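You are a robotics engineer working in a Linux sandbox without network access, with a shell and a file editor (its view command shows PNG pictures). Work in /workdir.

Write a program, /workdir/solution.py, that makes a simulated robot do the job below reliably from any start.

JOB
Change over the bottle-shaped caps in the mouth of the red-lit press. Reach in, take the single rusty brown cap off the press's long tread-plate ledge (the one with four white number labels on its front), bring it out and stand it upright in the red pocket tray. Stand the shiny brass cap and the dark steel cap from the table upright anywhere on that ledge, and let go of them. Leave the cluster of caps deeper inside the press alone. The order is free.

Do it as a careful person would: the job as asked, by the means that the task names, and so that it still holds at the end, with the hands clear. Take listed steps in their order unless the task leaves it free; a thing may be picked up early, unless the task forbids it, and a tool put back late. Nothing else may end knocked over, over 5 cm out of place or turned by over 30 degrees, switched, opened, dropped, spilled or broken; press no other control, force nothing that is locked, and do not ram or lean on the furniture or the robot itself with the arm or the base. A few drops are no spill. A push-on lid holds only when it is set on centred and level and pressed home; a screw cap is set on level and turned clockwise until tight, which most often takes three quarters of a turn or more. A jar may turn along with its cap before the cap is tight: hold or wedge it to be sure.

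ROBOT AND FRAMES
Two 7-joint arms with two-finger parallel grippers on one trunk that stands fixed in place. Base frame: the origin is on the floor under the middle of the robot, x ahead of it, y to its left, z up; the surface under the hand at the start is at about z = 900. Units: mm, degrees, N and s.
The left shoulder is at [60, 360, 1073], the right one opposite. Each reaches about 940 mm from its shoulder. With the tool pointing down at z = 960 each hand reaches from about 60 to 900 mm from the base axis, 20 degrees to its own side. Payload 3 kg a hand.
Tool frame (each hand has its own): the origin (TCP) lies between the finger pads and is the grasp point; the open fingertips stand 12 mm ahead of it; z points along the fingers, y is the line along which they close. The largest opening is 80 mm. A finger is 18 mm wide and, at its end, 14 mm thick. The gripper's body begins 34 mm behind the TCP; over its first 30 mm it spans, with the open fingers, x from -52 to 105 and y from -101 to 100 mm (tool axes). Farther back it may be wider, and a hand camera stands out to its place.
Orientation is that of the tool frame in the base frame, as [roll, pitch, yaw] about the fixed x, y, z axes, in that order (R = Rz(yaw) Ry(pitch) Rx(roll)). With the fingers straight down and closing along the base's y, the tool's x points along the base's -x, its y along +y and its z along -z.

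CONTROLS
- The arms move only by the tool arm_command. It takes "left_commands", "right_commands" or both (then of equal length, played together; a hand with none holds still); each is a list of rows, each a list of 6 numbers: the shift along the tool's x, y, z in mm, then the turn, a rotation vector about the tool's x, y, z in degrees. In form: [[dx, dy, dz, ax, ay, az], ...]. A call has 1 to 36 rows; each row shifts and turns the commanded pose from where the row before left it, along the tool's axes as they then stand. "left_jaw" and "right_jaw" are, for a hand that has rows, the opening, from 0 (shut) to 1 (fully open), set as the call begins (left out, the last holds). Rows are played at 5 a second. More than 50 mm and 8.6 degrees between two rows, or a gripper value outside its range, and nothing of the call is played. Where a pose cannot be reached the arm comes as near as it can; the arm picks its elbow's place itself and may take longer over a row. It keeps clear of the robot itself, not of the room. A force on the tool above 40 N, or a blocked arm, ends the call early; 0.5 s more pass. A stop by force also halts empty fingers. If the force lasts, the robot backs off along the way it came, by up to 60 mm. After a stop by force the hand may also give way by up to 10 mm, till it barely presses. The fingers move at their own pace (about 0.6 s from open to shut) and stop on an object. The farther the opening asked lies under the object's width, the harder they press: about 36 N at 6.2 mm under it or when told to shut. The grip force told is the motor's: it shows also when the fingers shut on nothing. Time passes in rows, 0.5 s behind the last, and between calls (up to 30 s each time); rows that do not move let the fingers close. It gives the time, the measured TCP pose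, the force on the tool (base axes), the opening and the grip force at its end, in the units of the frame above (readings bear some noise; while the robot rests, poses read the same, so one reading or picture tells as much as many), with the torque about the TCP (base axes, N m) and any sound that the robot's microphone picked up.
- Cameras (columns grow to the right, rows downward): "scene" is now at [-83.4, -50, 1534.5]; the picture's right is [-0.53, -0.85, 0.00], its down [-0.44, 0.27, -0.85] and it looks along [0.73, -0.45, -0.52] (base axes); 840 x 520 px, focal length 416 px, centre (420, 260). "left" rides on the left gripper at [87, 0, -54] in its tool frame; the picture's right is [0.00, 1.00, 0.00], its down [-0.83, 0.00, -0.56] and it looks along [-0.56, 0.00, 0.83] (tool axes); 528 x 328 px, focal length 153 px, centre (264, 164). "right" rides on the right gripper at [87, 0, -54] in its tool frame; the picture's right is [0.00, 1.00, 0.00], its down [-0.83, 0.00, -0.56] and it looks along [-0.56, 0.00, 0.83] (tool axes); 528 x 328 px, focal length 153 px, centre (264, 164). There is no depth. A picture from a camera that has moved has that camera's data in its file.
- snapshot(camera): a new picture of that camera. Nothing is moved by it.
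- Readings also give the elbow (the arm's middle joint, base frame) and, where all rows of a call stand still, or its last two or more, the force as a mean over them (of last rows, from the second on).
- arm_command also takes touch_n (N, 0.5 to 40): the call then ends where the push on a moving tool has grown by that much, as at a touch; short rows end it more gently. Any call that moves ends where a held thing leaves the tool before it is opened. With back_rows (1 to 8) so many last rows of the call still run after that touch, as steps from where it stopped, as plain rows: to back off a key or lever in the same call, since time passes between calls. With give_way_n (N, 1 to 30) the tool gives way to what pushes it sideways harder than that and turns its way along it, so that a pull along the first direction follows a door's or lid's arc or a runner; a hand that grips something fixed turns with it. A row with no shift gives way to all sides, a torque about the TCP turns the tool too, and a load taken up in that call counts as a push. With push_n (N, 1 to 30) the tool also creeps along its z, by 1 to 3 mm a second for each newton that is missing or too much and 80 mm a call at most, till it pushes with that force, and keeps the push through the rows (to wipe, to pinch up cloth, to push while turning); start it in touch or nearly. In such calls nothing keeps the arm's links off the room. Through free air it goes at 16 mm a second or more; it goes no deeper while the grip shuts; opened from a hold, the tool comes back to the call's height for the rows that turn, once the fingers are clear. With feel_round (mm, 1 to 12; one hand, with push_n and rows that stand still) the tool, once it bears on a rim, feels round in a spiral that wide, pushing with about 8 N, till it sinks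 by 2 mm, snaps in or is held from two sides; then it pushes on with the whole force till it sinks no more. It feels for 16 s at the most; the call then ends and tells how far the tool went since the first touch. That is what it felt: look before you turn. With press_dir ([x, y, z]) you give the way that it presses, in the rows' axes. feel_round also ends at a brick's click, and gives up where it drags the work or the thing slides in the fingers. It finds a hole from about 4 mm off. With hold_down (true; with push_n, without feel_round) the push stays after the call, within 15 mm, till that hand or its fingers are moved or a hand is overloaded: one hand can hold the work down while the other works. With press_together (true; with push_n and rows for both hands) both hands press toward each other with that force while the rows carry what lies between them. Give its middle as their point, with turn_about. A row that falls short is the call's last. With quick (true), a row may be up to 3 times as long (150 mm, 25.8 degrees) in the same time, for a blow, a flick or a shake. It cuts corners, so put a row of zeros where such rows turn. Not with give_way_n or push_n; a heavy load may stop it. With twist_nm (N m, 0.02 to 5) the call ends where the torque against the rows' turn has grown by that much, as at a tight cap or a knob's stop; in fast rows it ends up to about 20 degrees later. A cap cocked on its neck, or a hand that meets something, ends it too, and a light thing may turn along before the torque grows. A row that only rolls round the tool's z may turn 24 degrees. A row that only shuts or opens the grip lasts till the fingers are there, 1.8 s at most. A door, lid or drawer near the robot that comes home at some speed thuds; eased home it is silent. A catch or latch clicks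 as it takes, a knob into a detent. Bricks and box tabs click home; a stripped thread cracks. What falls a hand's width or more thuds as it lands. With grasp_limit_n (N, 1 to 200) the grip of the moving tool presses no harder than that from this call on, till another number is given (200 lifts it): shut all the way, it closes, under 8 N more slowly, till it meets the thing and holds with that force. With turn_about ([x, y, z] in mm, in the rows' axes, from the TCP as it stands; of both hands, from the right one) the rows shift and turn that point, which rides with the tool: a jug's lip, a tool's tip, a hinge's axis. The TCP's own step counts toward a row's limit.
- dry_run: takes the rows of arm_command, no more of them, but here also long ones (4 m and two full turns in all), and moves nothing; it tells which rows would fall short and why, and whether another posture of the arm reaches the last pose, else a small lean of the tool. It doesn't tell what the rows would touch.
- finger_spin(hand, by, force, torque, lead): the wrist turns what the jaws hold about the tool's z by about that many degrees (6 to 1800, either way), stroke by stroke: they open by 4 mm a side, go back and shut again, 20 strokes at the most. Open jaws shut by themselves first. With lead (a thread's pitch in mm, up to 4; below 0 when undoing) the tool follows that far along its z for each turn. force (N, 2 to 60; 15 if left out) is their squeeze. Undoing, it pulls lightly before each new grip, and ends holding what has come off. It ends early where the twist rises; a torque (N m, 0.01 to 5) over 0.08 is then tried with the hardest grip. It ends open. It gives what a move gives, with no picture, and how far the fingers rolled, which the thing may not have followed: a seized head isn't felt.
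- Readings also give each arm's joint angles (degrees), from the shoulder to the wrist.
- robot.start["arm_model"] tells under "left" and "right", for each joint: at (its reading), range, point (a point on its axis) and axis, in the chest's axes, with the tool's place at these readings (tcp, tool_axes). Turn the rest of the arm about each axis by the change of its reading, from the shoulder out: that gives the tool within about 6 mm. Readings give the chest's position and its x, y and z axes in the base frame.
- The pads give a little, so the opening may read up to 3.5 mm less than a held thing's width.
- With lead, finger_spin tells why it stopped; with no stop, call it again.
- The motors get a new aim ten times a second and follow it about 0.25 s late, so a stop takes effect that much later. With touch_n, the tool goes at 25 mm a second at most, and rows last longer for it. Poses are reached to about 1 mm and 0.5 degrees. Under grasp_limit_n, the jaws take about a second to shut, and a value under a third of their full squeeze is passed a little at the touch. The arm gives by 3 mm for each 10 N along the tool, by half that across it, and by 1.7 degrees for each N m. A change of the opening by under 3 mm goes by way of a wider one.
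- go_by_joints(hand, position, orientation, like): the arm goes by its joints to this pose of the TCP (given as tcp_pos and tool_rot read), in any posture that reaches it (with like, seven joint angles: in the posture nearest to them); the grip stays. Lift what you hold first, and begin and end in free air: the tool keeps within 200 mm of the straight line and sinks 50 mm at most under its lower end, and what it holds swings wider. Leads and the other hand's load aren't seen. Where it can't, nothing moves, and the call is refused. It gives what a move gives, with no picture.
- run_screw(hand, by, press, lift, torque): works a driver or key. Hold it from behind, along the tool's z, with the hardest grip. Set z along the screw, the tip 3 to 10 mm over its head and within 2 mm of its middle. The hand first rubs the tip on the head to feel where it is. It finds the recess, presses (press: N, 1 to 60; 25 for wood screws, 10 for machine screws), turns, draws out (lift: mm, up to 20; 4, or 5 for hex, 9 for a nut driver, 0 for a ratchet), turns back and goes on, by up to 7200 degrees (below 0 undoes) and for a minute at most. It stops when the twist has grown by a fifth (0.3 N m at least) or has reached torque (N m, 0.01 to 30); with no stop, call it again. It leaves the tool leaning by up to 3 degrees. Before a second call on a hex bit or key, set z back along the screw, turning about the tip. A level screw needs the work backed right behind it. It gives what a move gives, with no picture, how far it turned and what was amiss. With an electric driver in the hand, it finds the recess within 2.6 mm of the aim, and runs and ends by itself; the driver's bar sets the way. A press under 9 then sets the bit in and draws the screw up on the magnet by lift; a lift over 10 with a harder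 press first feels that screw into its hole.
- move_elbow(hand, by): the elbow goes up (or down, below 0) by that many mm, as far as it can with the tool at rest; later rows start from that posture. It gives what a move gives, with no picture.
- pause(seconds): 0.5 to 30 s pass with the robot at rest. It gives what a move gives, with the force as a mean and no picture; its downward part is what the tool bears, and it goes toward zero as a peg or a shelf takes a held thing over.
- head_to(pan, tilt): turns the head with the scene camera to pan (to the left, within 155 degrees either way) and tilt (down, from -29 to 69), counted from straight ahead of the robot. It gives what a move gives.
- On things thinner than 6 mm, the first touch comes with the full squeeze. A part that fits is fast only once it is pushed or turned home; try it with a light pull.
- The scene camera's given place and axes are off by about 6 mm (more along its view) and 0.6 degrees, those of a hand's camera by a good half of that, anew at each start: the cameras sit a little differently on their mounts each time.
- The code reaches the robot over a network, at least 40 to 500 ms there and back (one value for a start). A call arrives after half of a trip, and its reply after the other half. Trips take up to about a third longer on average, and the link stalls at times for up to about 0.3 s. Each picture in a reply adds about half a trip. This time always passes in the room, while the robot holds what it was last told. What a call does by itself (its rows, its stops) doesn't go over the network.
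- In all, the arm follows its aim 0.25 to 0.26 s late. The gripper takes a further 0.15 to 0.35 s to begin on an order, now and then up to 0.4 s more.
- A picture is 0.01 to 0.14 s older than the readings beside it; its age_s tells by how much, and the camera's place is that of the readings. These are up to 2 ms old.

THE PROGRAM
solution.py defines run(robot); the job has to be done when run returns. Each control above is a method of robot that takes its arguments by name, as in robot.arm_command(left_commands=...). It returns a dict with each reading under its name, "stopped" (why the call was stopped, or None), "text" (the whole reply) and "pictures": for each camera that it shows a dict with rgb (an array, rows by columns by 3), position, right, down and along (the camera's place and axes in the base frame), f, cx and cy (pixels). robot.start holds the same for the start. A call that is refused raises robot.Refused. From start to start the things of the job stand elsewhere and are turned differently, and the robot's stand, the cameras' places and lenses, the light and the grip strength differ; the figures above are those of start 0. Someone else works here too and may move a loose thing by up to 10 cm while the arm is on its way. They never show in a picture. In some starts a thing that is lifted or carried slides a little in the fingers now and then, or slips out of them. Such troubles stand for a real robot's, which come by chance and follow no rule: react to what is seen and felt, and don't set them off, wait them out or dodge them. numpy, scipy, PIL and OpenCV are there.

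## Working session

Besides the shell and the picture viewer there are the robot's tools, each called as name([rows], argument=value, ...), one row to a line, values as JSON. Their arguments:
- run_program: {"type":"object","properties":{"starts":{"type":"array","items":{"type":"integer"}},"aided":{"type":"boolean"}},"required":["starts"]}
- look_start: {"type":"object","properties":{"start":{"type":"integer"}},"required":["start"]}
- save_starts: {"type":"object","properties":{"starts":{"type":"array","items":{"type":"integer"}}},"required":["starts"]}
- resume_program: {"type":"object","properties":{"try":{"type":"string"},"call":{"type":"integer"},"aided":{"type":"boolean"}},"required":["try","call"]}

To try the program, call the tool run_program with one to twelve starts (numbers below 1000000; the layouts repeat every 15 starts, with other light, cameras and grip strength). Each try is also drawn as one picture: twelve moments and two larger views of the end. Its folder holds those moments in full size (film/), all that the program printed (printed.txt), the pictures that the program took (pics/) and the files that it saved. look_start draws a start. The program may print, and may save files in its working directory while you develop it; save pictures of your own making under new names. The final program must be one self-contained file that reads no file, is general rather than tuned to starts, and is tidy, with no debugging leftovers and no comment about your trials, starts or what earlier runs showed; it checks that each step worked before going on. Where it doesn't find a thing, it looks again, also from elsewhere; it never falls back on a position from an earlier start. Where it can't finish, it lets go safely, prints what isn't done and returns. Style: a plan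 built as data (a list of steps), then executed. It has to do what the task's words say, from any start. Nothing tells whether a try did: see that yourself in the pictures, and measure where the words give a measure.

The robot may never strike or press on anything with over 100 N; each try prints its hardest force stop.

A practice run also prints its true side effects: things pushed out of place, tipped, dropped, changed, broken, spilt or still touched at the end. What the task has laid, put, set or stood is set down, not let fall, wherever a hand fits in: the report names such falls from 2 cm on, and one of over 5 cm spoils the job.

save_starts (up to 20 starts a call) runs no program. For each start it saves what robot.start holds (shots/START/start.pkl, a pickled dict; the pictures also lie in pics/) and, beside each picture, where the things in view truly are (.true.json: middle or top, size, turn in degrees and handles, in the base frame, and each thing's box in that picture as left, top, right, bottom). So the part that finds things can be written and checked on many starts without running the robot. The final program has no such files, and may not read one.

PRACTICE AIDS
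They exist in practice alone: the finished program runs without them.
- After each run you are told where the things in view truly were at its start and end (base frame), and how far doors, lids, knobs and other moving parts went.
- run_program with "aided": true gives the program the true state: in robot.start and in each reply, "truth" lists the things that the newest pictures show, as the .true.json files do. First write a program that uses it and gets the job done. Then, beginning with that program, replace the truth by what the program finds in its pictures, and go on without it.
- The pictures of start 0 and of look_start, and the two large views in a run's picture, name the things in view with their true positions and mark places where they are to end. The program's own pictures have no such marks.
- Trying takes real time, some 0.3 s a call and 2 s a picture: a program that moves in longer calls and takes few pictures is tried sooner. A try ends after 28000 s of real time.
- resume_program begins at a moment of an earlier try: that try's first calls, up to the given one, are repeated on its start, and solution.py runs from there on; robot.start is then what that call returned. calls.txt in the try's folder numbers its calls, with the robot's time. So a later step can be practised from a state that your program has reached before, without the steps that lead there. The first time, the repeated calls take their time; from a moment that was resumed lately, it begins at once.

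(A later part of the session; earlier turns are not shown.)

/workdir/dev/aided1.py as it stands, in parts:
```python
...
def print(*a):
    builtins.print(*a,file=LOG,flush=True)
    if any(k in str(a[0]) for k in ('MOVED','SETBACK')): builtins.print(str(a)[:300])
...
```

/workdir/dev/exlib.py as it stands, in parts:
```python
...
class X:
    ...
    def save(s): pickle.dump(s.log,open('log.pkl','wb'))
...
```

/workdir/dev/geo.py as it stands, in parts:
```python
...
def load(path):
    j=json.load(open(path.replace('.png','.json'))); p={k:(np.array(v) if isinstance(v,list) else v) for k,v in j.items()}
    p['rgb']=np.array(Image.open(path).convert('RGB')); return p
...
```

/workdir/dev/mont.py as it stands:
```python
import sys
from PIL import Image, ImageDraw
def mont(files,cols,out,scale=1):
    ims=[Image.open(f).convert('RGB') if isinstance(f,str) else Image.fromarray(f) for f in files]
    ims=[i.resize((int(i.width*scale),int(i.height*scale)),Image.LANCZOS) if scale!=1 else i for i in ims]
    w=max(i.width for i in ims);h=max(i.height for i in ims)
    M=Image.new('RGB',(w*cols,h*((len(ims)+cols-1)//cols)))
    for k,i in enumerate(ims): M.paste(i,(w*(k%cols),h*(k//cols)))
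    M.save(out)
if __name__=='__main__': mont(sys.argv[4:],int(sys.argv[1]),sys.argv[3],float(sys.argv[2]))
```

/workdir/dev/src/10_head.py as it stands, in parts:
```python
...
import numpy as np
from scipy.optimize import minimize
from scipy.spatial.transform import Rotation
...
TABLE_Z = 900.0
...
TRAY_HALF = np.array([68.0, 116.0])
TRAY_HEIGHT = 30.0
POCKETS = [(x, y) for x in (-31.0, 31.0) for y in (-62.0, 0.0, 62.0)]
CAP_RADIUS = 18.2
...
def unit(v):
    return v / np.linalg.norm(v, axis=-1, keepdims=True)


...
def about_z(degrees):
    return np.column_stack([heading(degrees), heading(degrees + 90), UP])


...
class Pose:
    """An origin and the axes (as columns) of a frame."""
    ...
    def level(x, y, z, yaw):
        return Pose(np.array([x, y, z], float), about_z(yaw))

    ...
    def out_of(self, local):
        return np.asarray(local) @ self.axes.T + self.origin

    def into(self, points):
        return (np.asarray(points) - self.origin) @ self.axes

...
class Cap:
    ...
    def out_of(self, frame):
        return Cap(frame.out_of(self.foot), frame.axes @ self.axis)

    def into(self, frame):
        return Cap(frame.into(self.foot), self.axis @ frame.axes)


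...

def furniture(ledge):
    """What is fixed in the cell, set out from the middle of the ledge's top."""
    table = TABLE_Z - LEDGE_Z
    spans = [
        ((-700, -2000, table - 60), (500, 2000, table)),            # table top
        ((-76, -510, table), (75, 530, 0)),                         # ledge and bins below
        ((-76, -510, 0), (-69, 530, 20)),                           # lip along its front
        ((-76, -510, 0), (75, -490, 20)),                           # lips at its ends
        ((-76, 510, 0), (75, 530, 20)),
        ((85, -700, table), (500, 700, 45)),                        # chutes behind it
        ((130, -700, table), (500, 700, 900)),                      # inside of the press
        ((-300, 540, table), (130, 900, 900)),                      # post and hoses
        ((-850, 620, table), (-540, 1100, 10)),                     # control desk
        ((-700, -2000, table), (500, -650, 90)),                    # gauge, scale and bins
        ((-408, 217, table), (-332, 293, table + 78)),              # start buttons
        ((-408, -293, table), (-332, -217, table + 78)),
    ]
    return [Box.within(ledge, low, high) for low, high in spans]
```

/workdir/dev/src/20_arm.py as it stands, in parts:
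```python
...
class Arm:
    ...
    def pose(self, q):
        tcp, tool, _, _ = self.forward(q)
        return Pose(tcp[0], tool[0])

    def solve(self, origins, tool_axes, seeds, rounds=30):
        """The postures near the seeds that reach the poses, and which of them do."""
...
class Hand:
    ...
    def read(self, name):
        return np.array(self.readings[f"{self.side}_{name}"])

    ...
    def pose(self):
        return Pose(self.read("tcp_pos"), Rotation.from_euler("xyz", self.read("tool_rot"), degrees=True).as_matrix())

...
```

```bash
cd /workdir/runs; for s in 1 2 3 4 5 6 7 8 9 10 11 13; do echo -n "$s: "; grep -E "^  held" 006_start$s/log.txt | awk '{gsub(/[\[\]]/," "); printf "%s(%s,%s,t%s) ", substr($2,1,1),$3,$5,$6}'; echo; grep -E "^(tilt|touch)" 006_start$s/log.txt | cut -c1-32 | tr '\n' ';'; echo; done; sed -n 16,36p 006_start1/log.txt | cut -c1-150; grep -A14 SETBACK 006_start9/log.txt | grep -E "right_(wrist|grip|grasp)"; tail -8 006_start9/calls.txt; grep -iE "sound|thud|heard" 006_start*/log.txt | cut -c1-200
```

```text
1: r(-3.5,5.8,t0) r(-3.5,5.3,t0) r(-3.3,5.9,t0) r(-3.6,5.6,t0) r(-16.8,4.,t20) b(-3.4,3.4,t0) b(-3.1,3.4,t0) b(-4.2,3.4,t0) b(-4.,3.3,t0) b(-4.,3.3,t0) s(-4.,3.8,t1) s(-4.,4.2,t0) s(-3.9,4.4,t0) s(-4.2,3.7,t0) s(-4.2,3.7,t0) 
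tilt 45 az 0;touch True [-0.51322935  1.06841;tilt 45 az 210;touch True [ 0.5  0.8 -0.9] [-0.;tilt 45 az 170;touch True [ 0.3  0.3 -0.4] [ 0.;
2: r(-4.7,4.2,t0) r(-3.9,4.3,t0) r(-4.4,3.8,t0) r(-4.6,4.,t0) r(-4.6,4.,t0) b(-4.8,4.5,t0) b(-5.3,4.4,t0) b(-5.6,4.6,t0) b(-5.1,4.4,t0) b(-5.1,4.4,t0) s(-4.8,5.3,t0) s(-4.8,4.6,t0) s(-4.5,5.7,t0) s(-4.9,4.7,t0) s(-4.7,4.6,t0) 
tilt 45 az 0;touch True [-0.4  0.2  0.1] [ 0.;tilt 45 az 170;touch True [0.5 0.  0.7] [ 0.3  ;tilt 45 az 170;touch True [0.1 0.1 0.8] [1.1 0.;
3: r(-1.7,3.4,t0) r(-2.,3.8,t0) r(-2.7,3.8,t0) r(-2.3,3.9,t0) r(-2.3,3.9,t0) b(-4.8,3.7,t0) b(-5.,4.3,t0) b(-4.4,4.,t0) b(-5.1,4.1,t0) b(-5.1,4.1,t0) s(-3.,4.5,t0) s(-2.7,3.9,t0) s(-3.,4.5,t0) s(-3.1,4.6,t0) s(-3.1,4.6,t0) 
tilt 45 az 350;touch True [ 0.2  0.9 -1.6] [-0.;tilt 45 az 180;touch True [-0.3  0.2  0.5] [1. ;tilt 45 az 160;touch True [ 0.9  0.2 -0.6] [-0.;
4: r(-3.8,4.1,t0) r(-3.5,5.2,t0) r(-3.,5.3,t0) r(-3.5,5.1,t0) r(-3.5,5.2,t0) 
tilt 45 az 350;touch True [-0.8  1.2  0.1] [ 1.;tilt 45 az 270;
5: r(-4.3,3.9,t1) r(-4.1,4.2,t1) r(-4.,4.3,t0) r(-4.8,4.1,t0) r(-4.9,4.,t0) b(-3.4,4.7,t0) b(-3.6,4.9,t0) b(-3.1,4.7,t0) b(-3.4,5.2,t0) b(-3.1,5.2,t0) s(-3.9,4.3,t0) s(-3.5,4.6,t0) s(-3.3,4.2,t1) s(-3.9,4.3,t0) s(-3.9,4.3,t0) 
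tilt 45 az 340;touch True [-0.5  0.7  0.3] [1.3;tilt 45 az 140;touch True [-0.3 -1.2  0.1] [ 0.;tilt 45 az 170;touch True [-0.4 -0.8 -0.2] [0.1;
6: r(-3.2,2.7,t0) r(-3.9,2.9,t0) r(-3.8,2.9,t1) r(-3.6,3.,t0) r(-3.6,3.,t0) b(-3.9,4.4,t0) b(-3.8,4.,t0) b(-3.5,4.4,t0) b(-4.4,4.,t0) b(-4.3,4.2,t0) s(-4.4,5.4,t0) s(-4.7,4.8,t0) s(-4.8,5.5,t0) s(-4.6,5.7,t0) s(-5.2,5.1,t0) 
tilt 45 az 20;touch True [ 0.6  0.6 -1.3] [-0.;tilt 50 az 140;touch True [ 0.8 -0.2 -0.1] [-0.;tilt 45 az 160;touch True [ 0.1 -1.   1.3] [-0.;
7: r(-61.7,90.9,t90) 
tilt 45 az 350;
8: r(-3.8,3.3,t0) r(-3.8,4.7,t0) r(-3.3,4.1,t0) r(-3.2,4.4,t0) r(-3.4,4.2,t0) b(-4.3,3.2,t0) b(-4.2,3.5,t0) b(-3.6,3.1,t0) b(-4.1,3.,t0) b(-4.1,3.1,t0) s(-4.8,4.3,t0) s(-4.9,4.7,t0) s(-4.8,4.,t0) s(-4.6,4.6,t0) s(-4.6,4.6,t0) 
tilt 45 az 0;touch True [-0.3 -0.5 -0.6] [-0.;tilt 45 az 190;touch True [-0.4 -0.3 -0.9] [-0.;tilt 45 az 150;touch True [0.1 0.1 0.5] [ 0.5  ;
9: r(-5.,5.4,t0) 
tilt 45 az 350;
10: r(-4.7,3.4,t0) r(-4.9,3.3,t0) r(-5.1,3.7,t0) r(-5.,3.4,t0) r(-5.,3.4,t0) b(-3.6,4.,t0) b(-4.4,4.,t0) b(-4.3,3.9,t0) b(-4.3,4.4,t0) b(-4.1,4.4,t0) s(-3.8,3.7,t0) s(-3.9,3.4,t0) s(-3.6,3.6,t0) s(-3.8,3.9,t0) s(-3.8,3.9,t0) 
tilt 45 az 0;touch True [ 0.   0.5 -0.1] [ 0.;tilt 45 az 240;touch True [-0.1 -0.1  0.1] [0.3;tilt 45 az 160;touch True [ 0.   0.7 -0.6] [ 0.;
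11: r(-3.3,3.7,t0) r(-3.6,3.7,t0) r(-2.9,3.7,t0) r(-3.4,4.2,t0) r(-3.4,4.2,t0) b(-4.1,4.3,t0) b(-3.8,4.6,t0) b(-3.6,4.8,t0) b(-3.4,5.2,t0) b(-3.5,5.1,t0) s(-4.1,5.1,t0) 
tilt 45 az 0;touch True [-0.4  0.3 -0.6] [ 0.;tilt 45 az 200;touch True [-1.2  0.4  0.1] [ 0.;tilt 45 az 170;
13: r(-4.2,5.,t1) r(-4.1,4.1,t0) r(-3.6,4.5,t0) r(-4.5,4.,t0) r(-4.5,4.,t0) b(-3.5,6.2,t0) b(-3.5,6.,t0) b(-3.3,6.1,t0) b(-3.6,5.8,t0) b(-3.6,5.8,t0) s(-4.9,3.1,t0) s(-4.5,2.7,t0) s(-4.3,3.6,t0) s(-4.6,3.3,t0) s(-4.1,3.2,t0) 
tilt 45 az 0;touch True [-0.01734684 -0.25588;tilt 45 az 180;touch True [0.4 0.  0.6] [0.3 0.;tilt 45 az 150;touch True [ 0.  -1.  -0.4] [ 0.;
hover rusty 43.4 [ 822.3 -363.4 1291.1] [   7.   15.   -9.   84.    4.   36. -182.]
around rusty 48.8 [ 890.2 -363.9 1211.7] [   4.   30.   -6.   74.    6.   32. -184.]
tilt 45 az 0
lifted rusty 58.2 [ 823.4 -363.9 1289.6] [   5.   15.   -6.   84.    3.   35. -182.]
  held rusty [-3.5  0.1  5.8] 0 36.4 [ 0.3 -1.2 -2.6]
   go 29.8 132 2
before rusty 68.0 [ 453.2 -381.5 1061.2] [  0.   3.  -3. 116.  -2. 106.  -2.]
  held rusty [-3.5 -0.5  5.3] 0 36.4 [-0.5  0.  -2.8]
above rusty 72.6 [ 377.8 -381.8  995.5] [  0.  -4.  -3. 135.  -2.  94.  -2.]
  held rusty [-3.3 -0.2  5.9] 0 36.4 [-0.5 -0.2 -2.1]
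touch True [-0.51322935  1.0684183  20.5       ] [ 0.3 -0.9 -0.1]
down rusty 78.8 [ 377.4 -380.4  971.5] [  0.  -2.  -3. 137.  -2.  90.  -2.]
  held rusty [-3.6  0.4  5.6] 0 36.4 [ 0.   0.1 -0.7]
open rusty 83.4 [ 377.  -380.3  971.8] [  0.  -2.  -3. 137.  -2.  90.  -2.]
  held rusty [-16.8   0.2   4. ] 20 79.9 [1.9 0.5 1. ]
after rusty 88.2 [ 445.9 -381.3 1052.1] [  0.   3.  -3. 118.  -1. 105.  -2.]
  MOVED rusty [ 386. -380.  918.] {'name': 'rusty cap', 'centre': [393.0, -378.0, 942.0], 'size': [37.0, 36.0, 78.0], 'yaw': 103.0, 'tilt': 73, 'foot_
   go 3.7 21 1
hover brass 94.1 [ 383.4 -167.9 1024.9] [ 17.   3.  14. 122.   0. 100.   1.]
around brass 100.2 [ 321.4 -201.5  944. ] [ 17.  -1.  14. 140.   1.  86.   0.]
tilt 45 az 210
right_wrist_force: [-0.6, -0.1, -0.4]
right_wrist_torque: [-0.01, 0.03, 0.02]
right_grip_width: 0.1
35 48.5 s go_by_joints
36 49.5 s pause
37 49.7 s snapshot
38 49.8 s snapshot
39 52.5 s pause
40 55.1 s pause
41 57.7 s pause
42 57.8 s snapshot
006_start9/log.txt:heard: thud, thud
```

```bash
cd /workdir/dev
cat > /tmp/r.py <<'E'
import sys; sys.path.insert(0,'/workdir/dev')
from geo import *
L=pickle.load(open('/workdir/runs/006_start3/log.pkl','rb'))
T=[e for e in L if e['tag']=='tray']
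o=[]
for e in (T[1],T[3]):
    p=e['pictures']['right']; o.append(cv2.resize(p['rgb'][50:210,150:380],None,fx=3.4,fy=3.4,interpolation=cv2.INTER_CUBIC))
Image.fromarray(np.hstack(o)).save('/tmp/a.png')
E
python3 /tmp/r.py
```

```text
(no output)
```

View /tmp/a.png

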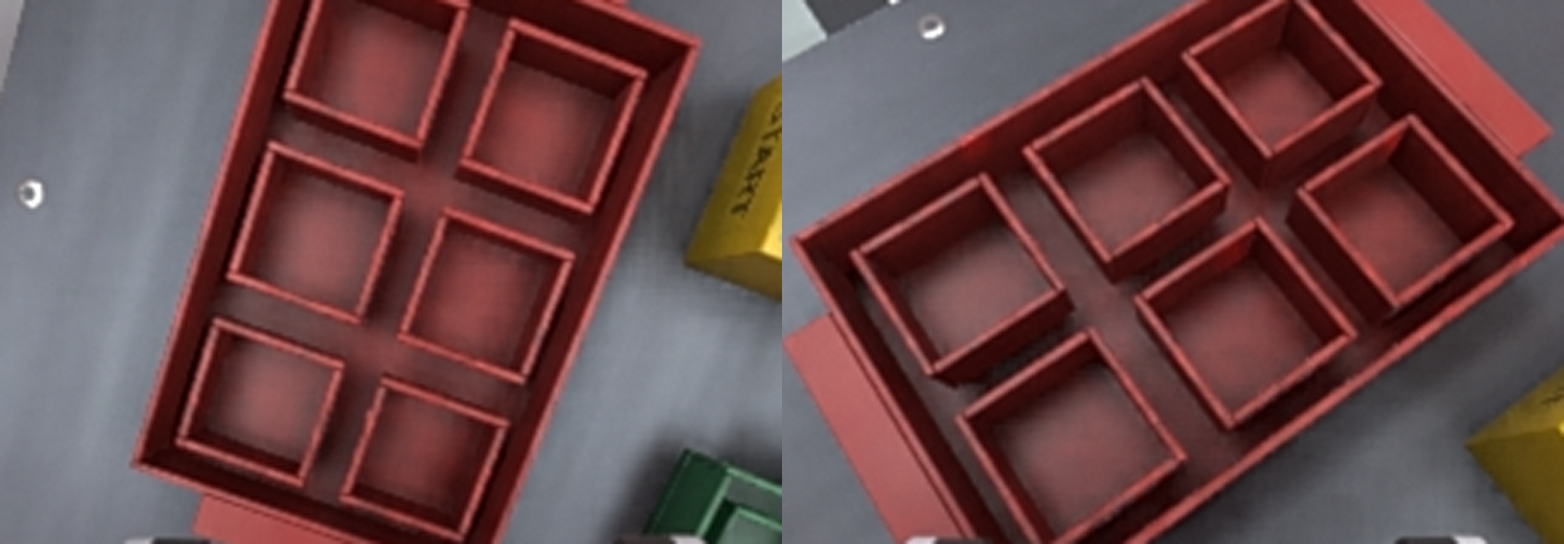

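```bash
cd /workdir/dev/src; cat > 30_view.py <<'E'
# ---------------------------------------------------------------- pictures

class View:
    """A picture, its camera, and what of it the gripper hides.

    mount is the camera's error on its mount: a shift and a turn in the camera's own axes.
    """

    def __init__(self, picture, mount=np.zeros(6), opening=None):
        self.rgb = np.asarray(picture["rgb"], np.float32)[..., :3]
        axes = np.column_stack([picture["right"], picture["down"], picture["along"]])
        self.nominal = Pose(np.array(picture["position"], float), Rotation.from_matrix(axes).as_matrix())
        self.focal = picture["f"]
        self.centre = np.array([picture["cx"], picture["cy"]]) - 0.5
        self.remount(mount)
        self.clear = np.ones(self.rgb.shape[:2], np.float32)
        if opening is not None:
            self.hide_gripper(opening)

    def remount(self, mount):
        self.mount = np.array(mount)
        turn = Rotation.from_rotvec(mount[3:], degrees=True).as_matrix()
        self.camera = Pose(self.nominal.out_of(mount[:3]), self.nominal.axes @ turn)

    def hide_gripper(self, opening):
        tool = Pose(self.nominal.out_of(HAND_CAMERA.into(np.zeros(3))), self.nominal.axes @ HAND_CAMERA.axes.T)
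        margin = 1.0 if self.mount.any() else 4.0
        for side in (-1, 1):
            for sections in zip(FINGER, FINGER[1:]):
                self.hide(tool.out_of([(x * (wide + margin), side * (opening / 2 + y), z)
                                       for z, inner, outer, wide in sections
                                       for x in (-1, 1) for y in (inner - margin, outer + margin)]))
        palm_edge = self.project(tool.out_of([25 + margin, 0, -34]))[1]
        self.clear[int(palm_edge):] = 0

    def hide(self, points):
        cv2.fillConvexPoly(self.clear, cv2.convexHull(np.round(self.project(points)).astype(np.int32)), 0)

    def project(self, points):
        """Pixels of points; those behind the camera land far outside the picture."""
        local = self.camera.into(points)
        depth = local[..., 2:]
        return np.where(depth > 1, self.centre + self.focal * local[..., :2] / np.maximum(depth, 1), -1e4)

    def rays(self, pixels):
        flat = (np.asarray(pixels, float) - self.centre) / self.focal
        return np.concatenate([flat, np.ones_like(flat[..., :1])], -1) @ self.camera.axes.T

    def on_level(self, pixels, z):
        rays = self.rays(pixels)
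        return self.camera.origin + rays * (z - self.camera.origin[2]) / np.minimum(rays[..., 2:], -1e-3)

    def shows(self, points):
        return sample(self.clear, self.project(points)) > 0.99


def sample(image, pixels):
    """The image's values at fractional pixels; zero outside it."""
    coordinates = np.moveaxis(pixels[..., ::-1], -1, 0)
    if image.ndim == 2:
        return map_coordinates(image, coordinates, order=1, prefilter=False)
    return np.stack([sample(layer, pixels) for layer in np.moveaxis(image, -1, 0)], -1)


def blur(image, sigma):
    return cv2.GaussianBlur(image, (0, 0), sigma)


def level_grid(middle, reach, step, z):
    """Points of a level square, indexed by x and y."""
    ticks = np.arange(-reach, reach + step / 2, step)
    x, y = np.meshgrid(middle[0] + ticks, middle[1] + ticks, indexing="ij")
    return np.stack([x, y, np.full_like(x, z)], -1)


def rectangle(middle, half, z, spacing, inset):
    """Points along the sides of a level rectangle, with the sides' directions."""
    points, directions = [], []
    for along, across in ((0, 1), (1, 0)):
        run = half[along] - inset
        for side in (-1, 1):
            for offset in np.linspace(-run, run, int(2 * run / spacing) + 1):
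                point = np.array([*middle, z], float)
                point[along] += offset
                point[across] += side * half[across]
                points.append(point)
                directions.append(np.eye(3)[along])
    return np.array(points), np.array(directions)


def trace_lines(view, response, points, directions, reach):
    """Where a response peaks across model lines: the pixels, the lines' normals, and which were found."""
    pixels = view.project(points)
    along = unit(view.project(points + directions) - pixels + 1e-9)
    normals = along[:, ::-1] * [1, -1]
    offsets = np.arange(-reach, reach + 0.01, 0.25)
    probes = pixels[:, None] + normals[:, None] * offsets[:, None]
    values = np.mean([response(probes + slide * along[:, None], normals[:, None]) for slide in (-1, 0, 1)], 0)
    best = np.argmax(values, 1)
    weights = np.maximum(values - 0.5 * values.max(1, keepdims=True), 0)
    weights *= np.abs(offsets - offsets[best][:, None]) < 1.6
    centres = weights @ offsets / (weights.sum(1) + 1e-9)
    found = (best > 0) & (best < len(offsets) - 1) & (values.max(1) > 0.04) & (sample(view.clear, probes).min(1) > 0.99)
    return pixels + normals * centres[:, None], normals, found


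def robust_fit(residuals, start, spread, noise=0.3):
    """Least squares that ignores stray residuals; spread is how far each value may be expected from zero."""
    values = np.array(start, float)
    for width in (8, 5, 3, 2, 2):
        now = residuals(values) / noise
        slopes = np.column_stack([(residuals(values + 0.01 * e) / noise - now) / 0.01 for e in np.eye(len(values))])
        weighted = slopes / (1 + (now[:, None] / width) ** 2)
        values -= np.linalg.solve(weighted.T @ slopes + np.diag(spread ** -2.0), weighted.T @ now + values / spread ** 2)
    return values


# -------------------------------------------------------------------- tray

TRAY_RIMS = [np.vstack(part) for part in zip(*[rectangle(pocket, POCKET_HALF, POCKET_RIM, 4, 4) for pocket in POCKETS])]
MOUNT_SPREAD = np.array([4.0, 4.0, 6.0, 0.6, 0.6, 0.6])


def redness(view):
    """1 on the tray's red, 0 on the grey table."""
    red, green, blue = np.moveaxis(blur(view.rgb, 0.8) + 4, -1, 0)
    return np.clip((np.log(red / np.maximum(green, blue)) - 0.3) / 0.25, 0, 1)


def spot_tray(view):
    """The rough place of the red tray in a picture from afar, or None."""
    grid = level_grid((400, 0), 1000, 5, TABLE_Z + 15)[120:270]
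    pixels = view.project(grid)
    red = (sample(redness(view) * view.clear, pixels) > 0.5).astype(np.uint8)
    red = cv2.morphologyEx(red, cv2.MORPH_OPEN, np.ones((5, 5), np.uint8))
    count, labels, stats, _ = cv2.connectedComponentsWithStats(red)
    detail = sample(np.abs(blur(view.rgb[..., 0], 0.7) - blur(view.rgb[..., 0], 2.5)) / (view.rgb[..., 0] + 20), pixels)
    blobs = [labels == k for k in range(1, count) if 350 < stats[k, cv2.CC_STAT_AREA] < 2200]
    blobs = [blob for blob in blobs if detail[blob].mean() > 0.04]
    if not blobs:
        return None
    middle = grid[max(blobs, key=np.sum)].mean(0)
    return Pose.level(middle[0], middle[1], TABLE_Z, 0)


def match_tray(view, near):
    """The tray's pose to a few mm, from the pattern of its rims within reach of a place, or None."""
    step, size = 2.0, 70
    grid = level_grid(near.origin, 290, step, TABLE_Z + POCKET_RIM)
    pixels = view.project(grid)
    red, clear = sample(redness(view), pixels), sample(view.clear, pixels) > 0.99
    bright = np.log(sample(view.rgb[..., 0], pixels) + 8)
    ridges = np.clip(blur(bright, 0.7) - blur(bright, 2.0), -0.15, 0.15) * red * clear
    paint = (red - 0.5) * clear
    patch = level_grid((0, 0), size * step, step, 0)
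    best = (-np.inf, None)
    for yaw in np.arange(-90, 90, 3.0):
        local = np.abs(patch @ about_z(yaw))[..., :2]
        off_rim = np.min([np.abs(np.abs(local - pocket).max(-1) - POCKET_HALF[0]) for pocket in POCKETS], 0)
        rims = np.exp(-(off_rim / 2.5) ** 2)
        inside = (local < TRAY_BODY_HALF).all(-1)
        score = (cv2.matchTemplate(np.float32(ridges), np.float32(rims / rims.sum() / 0.15), cv2.TM_CCORR)
                 + cv2.matchTemplate(np.float32(paint), np.float32(inside / inside.sum()), cv2.TM_CCORR))
        row, column = np.unravel_index(np.argmax(score), score.shape)
        if score[row, column] > best[0]:
            best = (score[row, column], Pose.level(*grid[row + size, column + size, :2], TABLE_Z, yaw))
    return best[1] if best[0] > 0.2 else None


def trace_rims(view, tray, reach):
    bright = np.log(blur(view.rgb @ np.float32([0.6, 0.3, 0.1]), 0.5) + 8)

    def ridge(pixels, normals):
        flanks = sample(bright, pixels + 2 * normals) + sample(bright, pixels - 2 * normals)
        return sample(bright, pixels) - flanks / 2

    points, directions = TRAY_RIMS
    pixels, normals, found = trace_lines(view, ridge, tray.out_of(points), directions @ tray.axes.T, reach)
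    return points[found], pixels[found], normals[found]


def rim_errors(view, tray, traced):
    points, pixels, normals = traced
    return ((view.project(tray.out_of(points)) - pixels) * normals).sum(1)


def nudged(pose, change):
    return Pose(pose.origin + [change[0], change[1], 0], about_z(change[2]) @ pose.axes)


def find_tray(view, near):
    """The tray's exact pose in a hand picture, or None."""
    tray = match_tray(view, near)
    if tray is None:
        return None
    for reach in (4, 2.5):
        traced = trace_rims(view, tray, reach)
        change = robust_fit(lambda v: rim_errors(view, nudged(tray, v), traced), np.zeros(3), np.array([9.0, 9.0, 5.0]))
        tray = nudged(tray, change)
    tolerance = 0.7 if view.mount.any() else 2.0
    return tray if np.sum(np.abs(rim_errors(view, tray, traced)) < tolerance) > 60 else None


def calibrate(sightings):
    """The camera's mount error and the tray's pose, from (view, tray) pairs seen from different sides."""
    traces = [(view, trace_rims(view, tray, 4)) for view, tray in sightings]
    tray, values = sightings[-1][1], np.zeros(9)

    def errors(trial):
        moved = nudged(tray, trial[6:])
        for view, _ in traces:
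            view.remount(trial[:6])
        return np.concatenate([rim_errors(view, moved, traced) for view, traced in traces])

    for (view, traced), (_, seen) in zip(traces, sightings):
        if abs(seen.yaw - tray.yaw) > 90:
            traced[0][:, :2] *= -1
    for _ in range(2):
        values = robust_fit(errors, values, np.r_[MOUNT_SPREAD, 20, 20, 5])
        errors(values)
        traces = [(view, trace_rims(view, nudged(tray, values[6:]), 2.5)) for view, _ in traces]
    return values[:6], nudged(tray, values[6:]), np.median(np.abs(errors(values)))


E
python3 - <<'E'
s=open('10_head.py').read()
s=s.replace("from scipy.optimize import minimize","from scipy.ndimage import map_coordinates\nfrom scipy.optimize import minimize")
s=s.replace("TRAY_HEIGHT = 30.0\n","TRAY_BODY_HALF = np.array([68.0, 99.0])\nTRAY_HEIGHT = 30.0\nPOCKET_HALF = np.array([22.5, 22.5])\nPOCKET_RIM = 26.0\n")
s=s.replace('''def furniture(ledge):''','''# The hand's camera in the tool frame, and a finger's sections from its tip back:
# z, inner and outer y from the pad's face, and half its width in x.
HAND_CAMERA = Pose(np.array([87.0, 0.0, -54.0]), np.array([[0, -0.8257, -0.564], [1, 0, 0], [0, -0.564, 0.8257]]))
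FINGER = [(12, 0, 14, 9), (-10, 0, 15, 9), (-24, 6, 25, 11), (-40, 6, 36, 12)]


def furniture(ledge):''')
open('10_head.py','w').write(s)
E
cat > ../off.py <<'E'
import sys,pickle,glob,numpy as np,time,os
sys.path.insert(0,'/workdir/dev')
from mont import mont
from PIL import Image
for f in sorted(glob.glob('/workdir/dev/src/*.py')): exec(compile(open(f).read(),f,'exec'))
np.set_printoptions(suppress=True,linewidth=200,precision=2)
NAMES={'rusty':'rusty cap','brass':'brass master cap','steel':'stock steel cap'}
def loadrun(d): return pickle.load(open(d+'/log.pkl','rb'))
def side(e): return list(e['pictures'])[0]
def mkview(e,mount=np.zeros(6)):
    c=side(e); return View(e['pictures'][c],mount if c!='scene' else np.zeros(6),None if c=='scene' else e['readings'][c+'_grip_width'])
def toolpose(e):
    c=side(e); return Pose(np.array(e['readings'][c+'_tcp_pos']),Rotation.from_euler('xyz',e['readings'][c+'_tool_rot'],degrees=True).as_matrix())
def truetray(truth,near=None):
    T=[Pose.level(*t['centre'][:2],900,(t['yaw']+180)%180-90) for t in truth if t['name']=='pocket tray']
    if not T: return None
    return T[0] if near is None else min(T,key=lambda t:np.linalg.norm(t.origin-near.origin))
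def trueledge(truth):
    return [Pose.level(*t['top'],t['yaw']+90) for t in truth if t['name']=='tread plate ledge'][0]
E
cat > /tmp/t.py <<'E'
exec(open('/workdir/dev/off.py').read())
ALL=[]
for d in sorted(glob.glob('/workdir/runs/006_*'))+['/workdir/runs/005_start0']:
    L=loadrun(d); t0=truetray(L[0]['truth']); S=[]; t=time.time()
    sp=[spot_tray(View(p,opening=None if c=='scene' else 80)) for c,p in list(L[0]['pictures'].items())+list(L[1]['pictures'].items())]
    for e in L:
        if e['tag']!='tray': continue
        v=mkview(e); tr=find_tray(v,t0); tt=truetray(e['truth'],t0)
        if tr is None: print('none'); continue
        if np.linalg.norm(tt.origin-t0.origin)<2: S.append((v,tr))
    m,tr,err=calibrate(S)
    print(d[-8:],[None if s is None else int(np.linalg.norm(s.origin-t0.origin)) for s in sp],len(S),'mount',m,'tray err',(tr.origin-t0.origin)[:2],round(tr.yaw-t0.yaw,2),'res %.2f'%err,'%.1fs'%(time.time()-t))
    ALL.append((d,[v for v,_ in S],tr,m))
# geometry
TR=[[(v,trace_rims(v,tr,2.5)) for v in vs] for d,vs,tr,m in ALL]
def model(P,g):
    pk=np.array(POCKETS); c=pk[np.argmin(np.abs(P[:,None,:2]-pk).max(-1),1)]
    Q=P.copy(); Q[:,:2]=c*(1+g[:2]/[31,62])+(P[:,:2]-c)*(1+g[2]/22.5); Q[:,2]+=g[3]; return Q
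def res(x):
    out=[]
    for k,((d,vs,tr,m),T) in enumerate(zip(ALL,TR)):
        y=x[5+9*k:14+9*k]
        for v,(P,px,n) in T:
            v.remount(y[:6]); v.focal=153.2*(1+x[4]/100); out.append(rim_errors(v,nudged(tr,y[6:]),(model(P,x[:4]),px,n)))
    return np.concatenate(out)
for ff in (1e-3,3):
    x=robust_fit(res,np.concatenate([np.zeros(5)]+[np.r_[a[3],0,0,0] for a in ALL]),np.concatenate([[5,5,5,5,ff]]+[np.r_[MOUNT_SPREAD,20,20,5]]*len(ALL)))
    print('geom',x[:5],np.median(np.abs(res(x)))); print(x[5:].reshape(-1,9).mean(0),x[5:].reshape(-1,9).std(0))
E
python3 /tmp/t.py
```

```text
6_start1 [6, 5, 2, 6] 3 mount [-2.24 -0.08  0.22  0.02 -0.17 -0.37] tray err [-0.41  0.62] 0.48 res 0.18 2.0s
_start10 [11, 5, 7, 12] 4 mount [-3.43  0.31 -0.63 -0.05 -0.39 -0.64] tray err [-0.33 -0.47] 0.61 res 0.18 2.0s
_start11 [9, 4, 14, 10] 4 mount [ 1.7  -1.99  1.66 -0.11 -0.06  0.04] tray err [-0.06  0.68] 0.0 res 0.14 1.9s
_start13 [5, 2, 14, 4] 3 mount [-2.54 -1.76  2.24 -0.05 -0.06 -0.11] tray err [-0.31 -0.46] 0.13 res 0.16 1.9s
6_start2 [3, 463, 10, 9] 3 mount [ 0.78 -2.    5.06 -0.13 -0.3  -0.41] tray err [0.13 1.02] 0.07 res 0.18 1.9s
6_start3 [6, 2, 7, 4] 4 mount [-3.95 -1.03  0.85 -0.33 -0.09 -0.45] tray err [0.13 0.62] 0.76 res 0.20 1.9s
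6_start4 [16, 4, 1, 13] 4 mount [ 0.83 -1.55  9.39 -0.29  0.04 -0.31] tray err [0.55 0.83] 0.35 res 0.19 1.9s
6_start5 [10, 3, 10, 15] 4 mount [-0.6  -1.41 -3.08 -0.04 -0.15 -0.15] tray err [-0.61 -0.85] 0.3 res 0.17 1.9s
6_start6 [19, None, 5, 19] 3 mount [ 1.29  1.95  2.4  -0.13 -0.    0.28] tray err [-0.37 -0.61] 0.04 res 0.17 1.8s
6_start7 [14, 5, 7, 13] 4 mount [ 2.83 -0.84  6.83 -0.02  0.37 -0.76] tray err [0.42 0.73] 0.64 res 0.20 1.9s
6_start8 [17, 4, 29, 15] 4 mount [-0.32 -0.35  1.9  -0.01  0.07  0.29] tray err [ 0.68 -1.25] -0.32 res 0.17 2.0s
6_start9 [9, 18, 12, 10] 4 mount [-3.22 -1.05  1.09 -0.11 -0.02 -0.39] tray err [-0.15  0.57] 0.23 res 0.17 1.9s
5_start0 [6, 5, 4, 6] 4 mount [-1.22  1.62  2.44  0.   -0.4  -0.57] tray err [-0.6 -0.2] 0.38 res 0.16 1.9s
geom [ 0.76  1.44  0.72  0.79 -0.  ] 0.0987380077263926
[-0.82  0.52 -2.98 -0.09 -0.12 -0.11  0.02 -0.01 -0.17] [2.21 1.29 3.16 0.1  0.2  0.22 0.01 0.01 0.2 ]
geom [ 0.95  1.82  0.86  0.98 -0.63] 0.09541701993017929
[-0.83  0.57 -3.18 -0.15 -0.12 -0.1   0.01 -0.01 -0.17] [2.23 1.3  3.16 0.1  0.2  0.22 0.01 0.01 0.21]
```

```bash
cd /workdir/dev; ls -la . src; cat src/10_head.py
```

```text
.:
total 48
drwxr-xr-x 3 agent agent 4096 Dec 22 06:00 .
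drwxr-xr-x 7 agent agent 4096 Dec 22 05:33 ..
-rw-r--r-- 1 agent agent 6425 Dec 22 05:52 aided1.py
-rw-r--r-- 1 agent agent 2233 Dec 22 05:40 exlib.py
-rw-r--r-- 1 agent agent 1457 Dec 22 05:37 geo.py
-rw-r--r-- 1 agent agent 1867 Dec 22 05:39 kin0.py
-rw-r--r-- 1 agent agent  580 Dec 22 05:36 mont.py
-rw-r--r-- 1 agent agent 1170 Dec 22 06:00 off.py
drwxr-xr-x 2 agent agent 4096 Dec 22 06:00 src
-rw-r--r-- 1 agent agent  581 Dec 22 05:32 tools_dump.py

src:
total 40
drwxr-xr-x 2 agent agent  4096 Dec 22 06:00 .
drwxr-xr-x 3 agent agent  4096 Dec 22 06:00 ..
-rw-r--r-- 1 agent agent  5212 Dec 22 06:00 10_head.py
-rw-r--r-- 1 agent agent 11308 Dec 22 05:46 20_arm.py
-rw-r--r-- 1 agent agent 10401 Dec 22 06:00 30_view.py
"""Change over the caps of the red-lit press.

The rusty cap goes from the ledge into a pocket of the red tray; the brass cap
and the steel cap go from the table onto the ledge. One arm does the work, with
the hand tilted so that it reaches the ledge and its camera looks down on the
cap. Units are mm, degrees and N, in the base frame unless said otherwise.
"""
from dataclasses import dataclass

import cv2
import numpy as np
from scipy.ndimage import map_coordinates
from scipy.optimize import minimize
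from scipy.spatial.transform import Rotation

UP = np.array([0.0, 0.0, 1.0])

# Sizes of the things. Where they stand is measured anew in every run.
TABLE_Z = 900.0
LEDGE_Z = 1166.0
LEDGE_HALF = np.array([70.0, 495.0])
POCKET_Z = TABLE_Z + 6.0
TRAY_HALF = np.array([68.0, 116.0])
TRAY_BODY_HALF = np.array([68.0, 99.0])
TRAY_HEIGHT = 30.0
POCKET_HALF = np.array([22.5, 22.5])
POCKET_RIM = 26.0
POCKETS = [(x, y) for x in (-31.0, 31.0) for y in (-62.0, 0.0, 62.0)]
CAP_RADIUS = 18.2
CAP_HEIGHT = 78.0


class Setback(Exception):
    """A step went wrong; it may be tried again after a fresh look."""


# ---------------------------------------------------------------- geometry

def unit(v):
    return v / np.linalg.norm(v, axis=-1, keepdims=True)


def heading(degrees):
    return np.array([np.cos(np.radians(degrees)), np.sin(np.radians(degrees)), 0.0])


def about_z(degrees):
    return np.column_stack([heading(degrees), heading(degrees + 90), UP])


def tilted(azimuth, tilt):
    """Tool axes with the fingers leaning from straight down toward azimuth, camera on top."""
    sin, cos = np.sin(np.radians(tilt)), np.cos(np.radians(tilt))
    x = cos * heading(azimuth) + sin * UP
    z = sin * heading(azimuth) - cos * UP
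    return np.column_stack([x, np.cross(z, x), z])


@dataclass
class Pose:
    """An origin and the axes (as columns) of a frame."""
    origin: np.ndarray
    axes: np.ndarray

    @staticmethod
    def level(x, y, z, yaw):
        return Pose(np.array([x, y, z], float), about_z(yaw))

    @property
    def yaw(self):
        return np.degrees(np.arctan2(self.axes[1, 0], self.axes[0, 0]))

    def out_of(self, local):
        return np.asarray(local) @ self.axes.T + self.origin

    def into(self, points):
        return (np.asarray(points) - self.origin) @ self.axes

    def shifted(self, by):
        return Pose(self.origin + by, self.axes)


@dataclass
class Cap:
    """The middle of a cap's foot, and the direction from there to its neck."""
    foot: np.ndarray
    axis: np.ndarray

    @property
    def middle(self):
        return self.foot + self.axis * CAP_HEIGHT / 2

    @property
    def upright(self):
        return self.axis[2] > np.cos(np.radians(12))

    def out_of(self, frame):
        return Cap(frame.out_of(self.foot), frame.axes @ self.axis)

    def into(self, frame):
        return Cap(frame.into(self.foot), self.axis @ frame.axes)


@dataclass
class Box:
    """An obstacle."""
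    centre: Pose
    half: np.ndarray

    @staticmethod
    def within(frame, low, high):
        low, high = np.array(low, float), np.array(high, float)
        return Box(Pose(frame.out_of((low + high) / 2), frame.axes), (high - low) / 2)

    @staticmethod
    def around(cap):
        side = unit(np.cross(cap.axis, heading(0) if cap.axis[2] > 0.7 else UP))
        axes = np.column_stack([side, np.cross(cap.axis, side), cap.axis])
        return Box(Pose(cap.middle, axes), np.array([CAP_RADIUS, CAP_RADIUS, CAP_HEIGHT / 2]))

    def distance(self, points):
        beyond = np.abs(self.centre.into(points)) - self.half
        return np.linalg.norm(np.maximum(beyond, 0), axis=-1) + np.minimum(beyond.max(-1), 0)


# The hand's camera in the tool frame, and a finger's sections from its tip back:
# z, inner and outer y from the pad's face, and half its width in x.
HAND_CAMERA = Pose(np.array([87.0, 0.0, -54.0]), np.array([[0, -0.8257, -0.564], [1, 0, 0], [0, -0.564, 0.8257]]))
FINGER = [(12, 0, 14, 9), (-10, 0, 15, 9), (-24, 6, 25, 11), (-40, 6, 36, 12)]


def furniture(ledge):
    """What is fixed in the cell, set out from the middle of the ledge's top."""
    table = TABLE_Z - LEDGE_Z
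    spans = [
        ((-700, -2000, table - 60), (500, 2000, table)),            # table top
        ((-76, -510, table), (75, 530, 0)),                         # ledge and bins below
        ((-76, -510, 0), (-69, 530, 20)),                           # lip along its front
        ((-76, -510, 0), (75, -490, 20)),                           # lips at its ends
        ((-76, 510, 0), (75, 530, 20)),
        ((85, -700, table), (500, 700, 45)),                        # chutes behind it
        ((130, -700, table), (500, 700, 900)),                      # inside of the press
        ((-300, 540, table), (130, 900, 900)),                      # post and hoses
        ((-850, 620, table), (-540, 1100, 10)),                     # control desk
        ((-700, -2000, table), (500, -650, 90)),                    # gauge, scale and bins
        ((-408, 217, table), (-332, 293, table + 78)),              # start buttons
        ((-408, -293, table), (-332, -217, table + 78)),
    ]
    return [Box.within(ledge, low, high) for low, high in spans]
```

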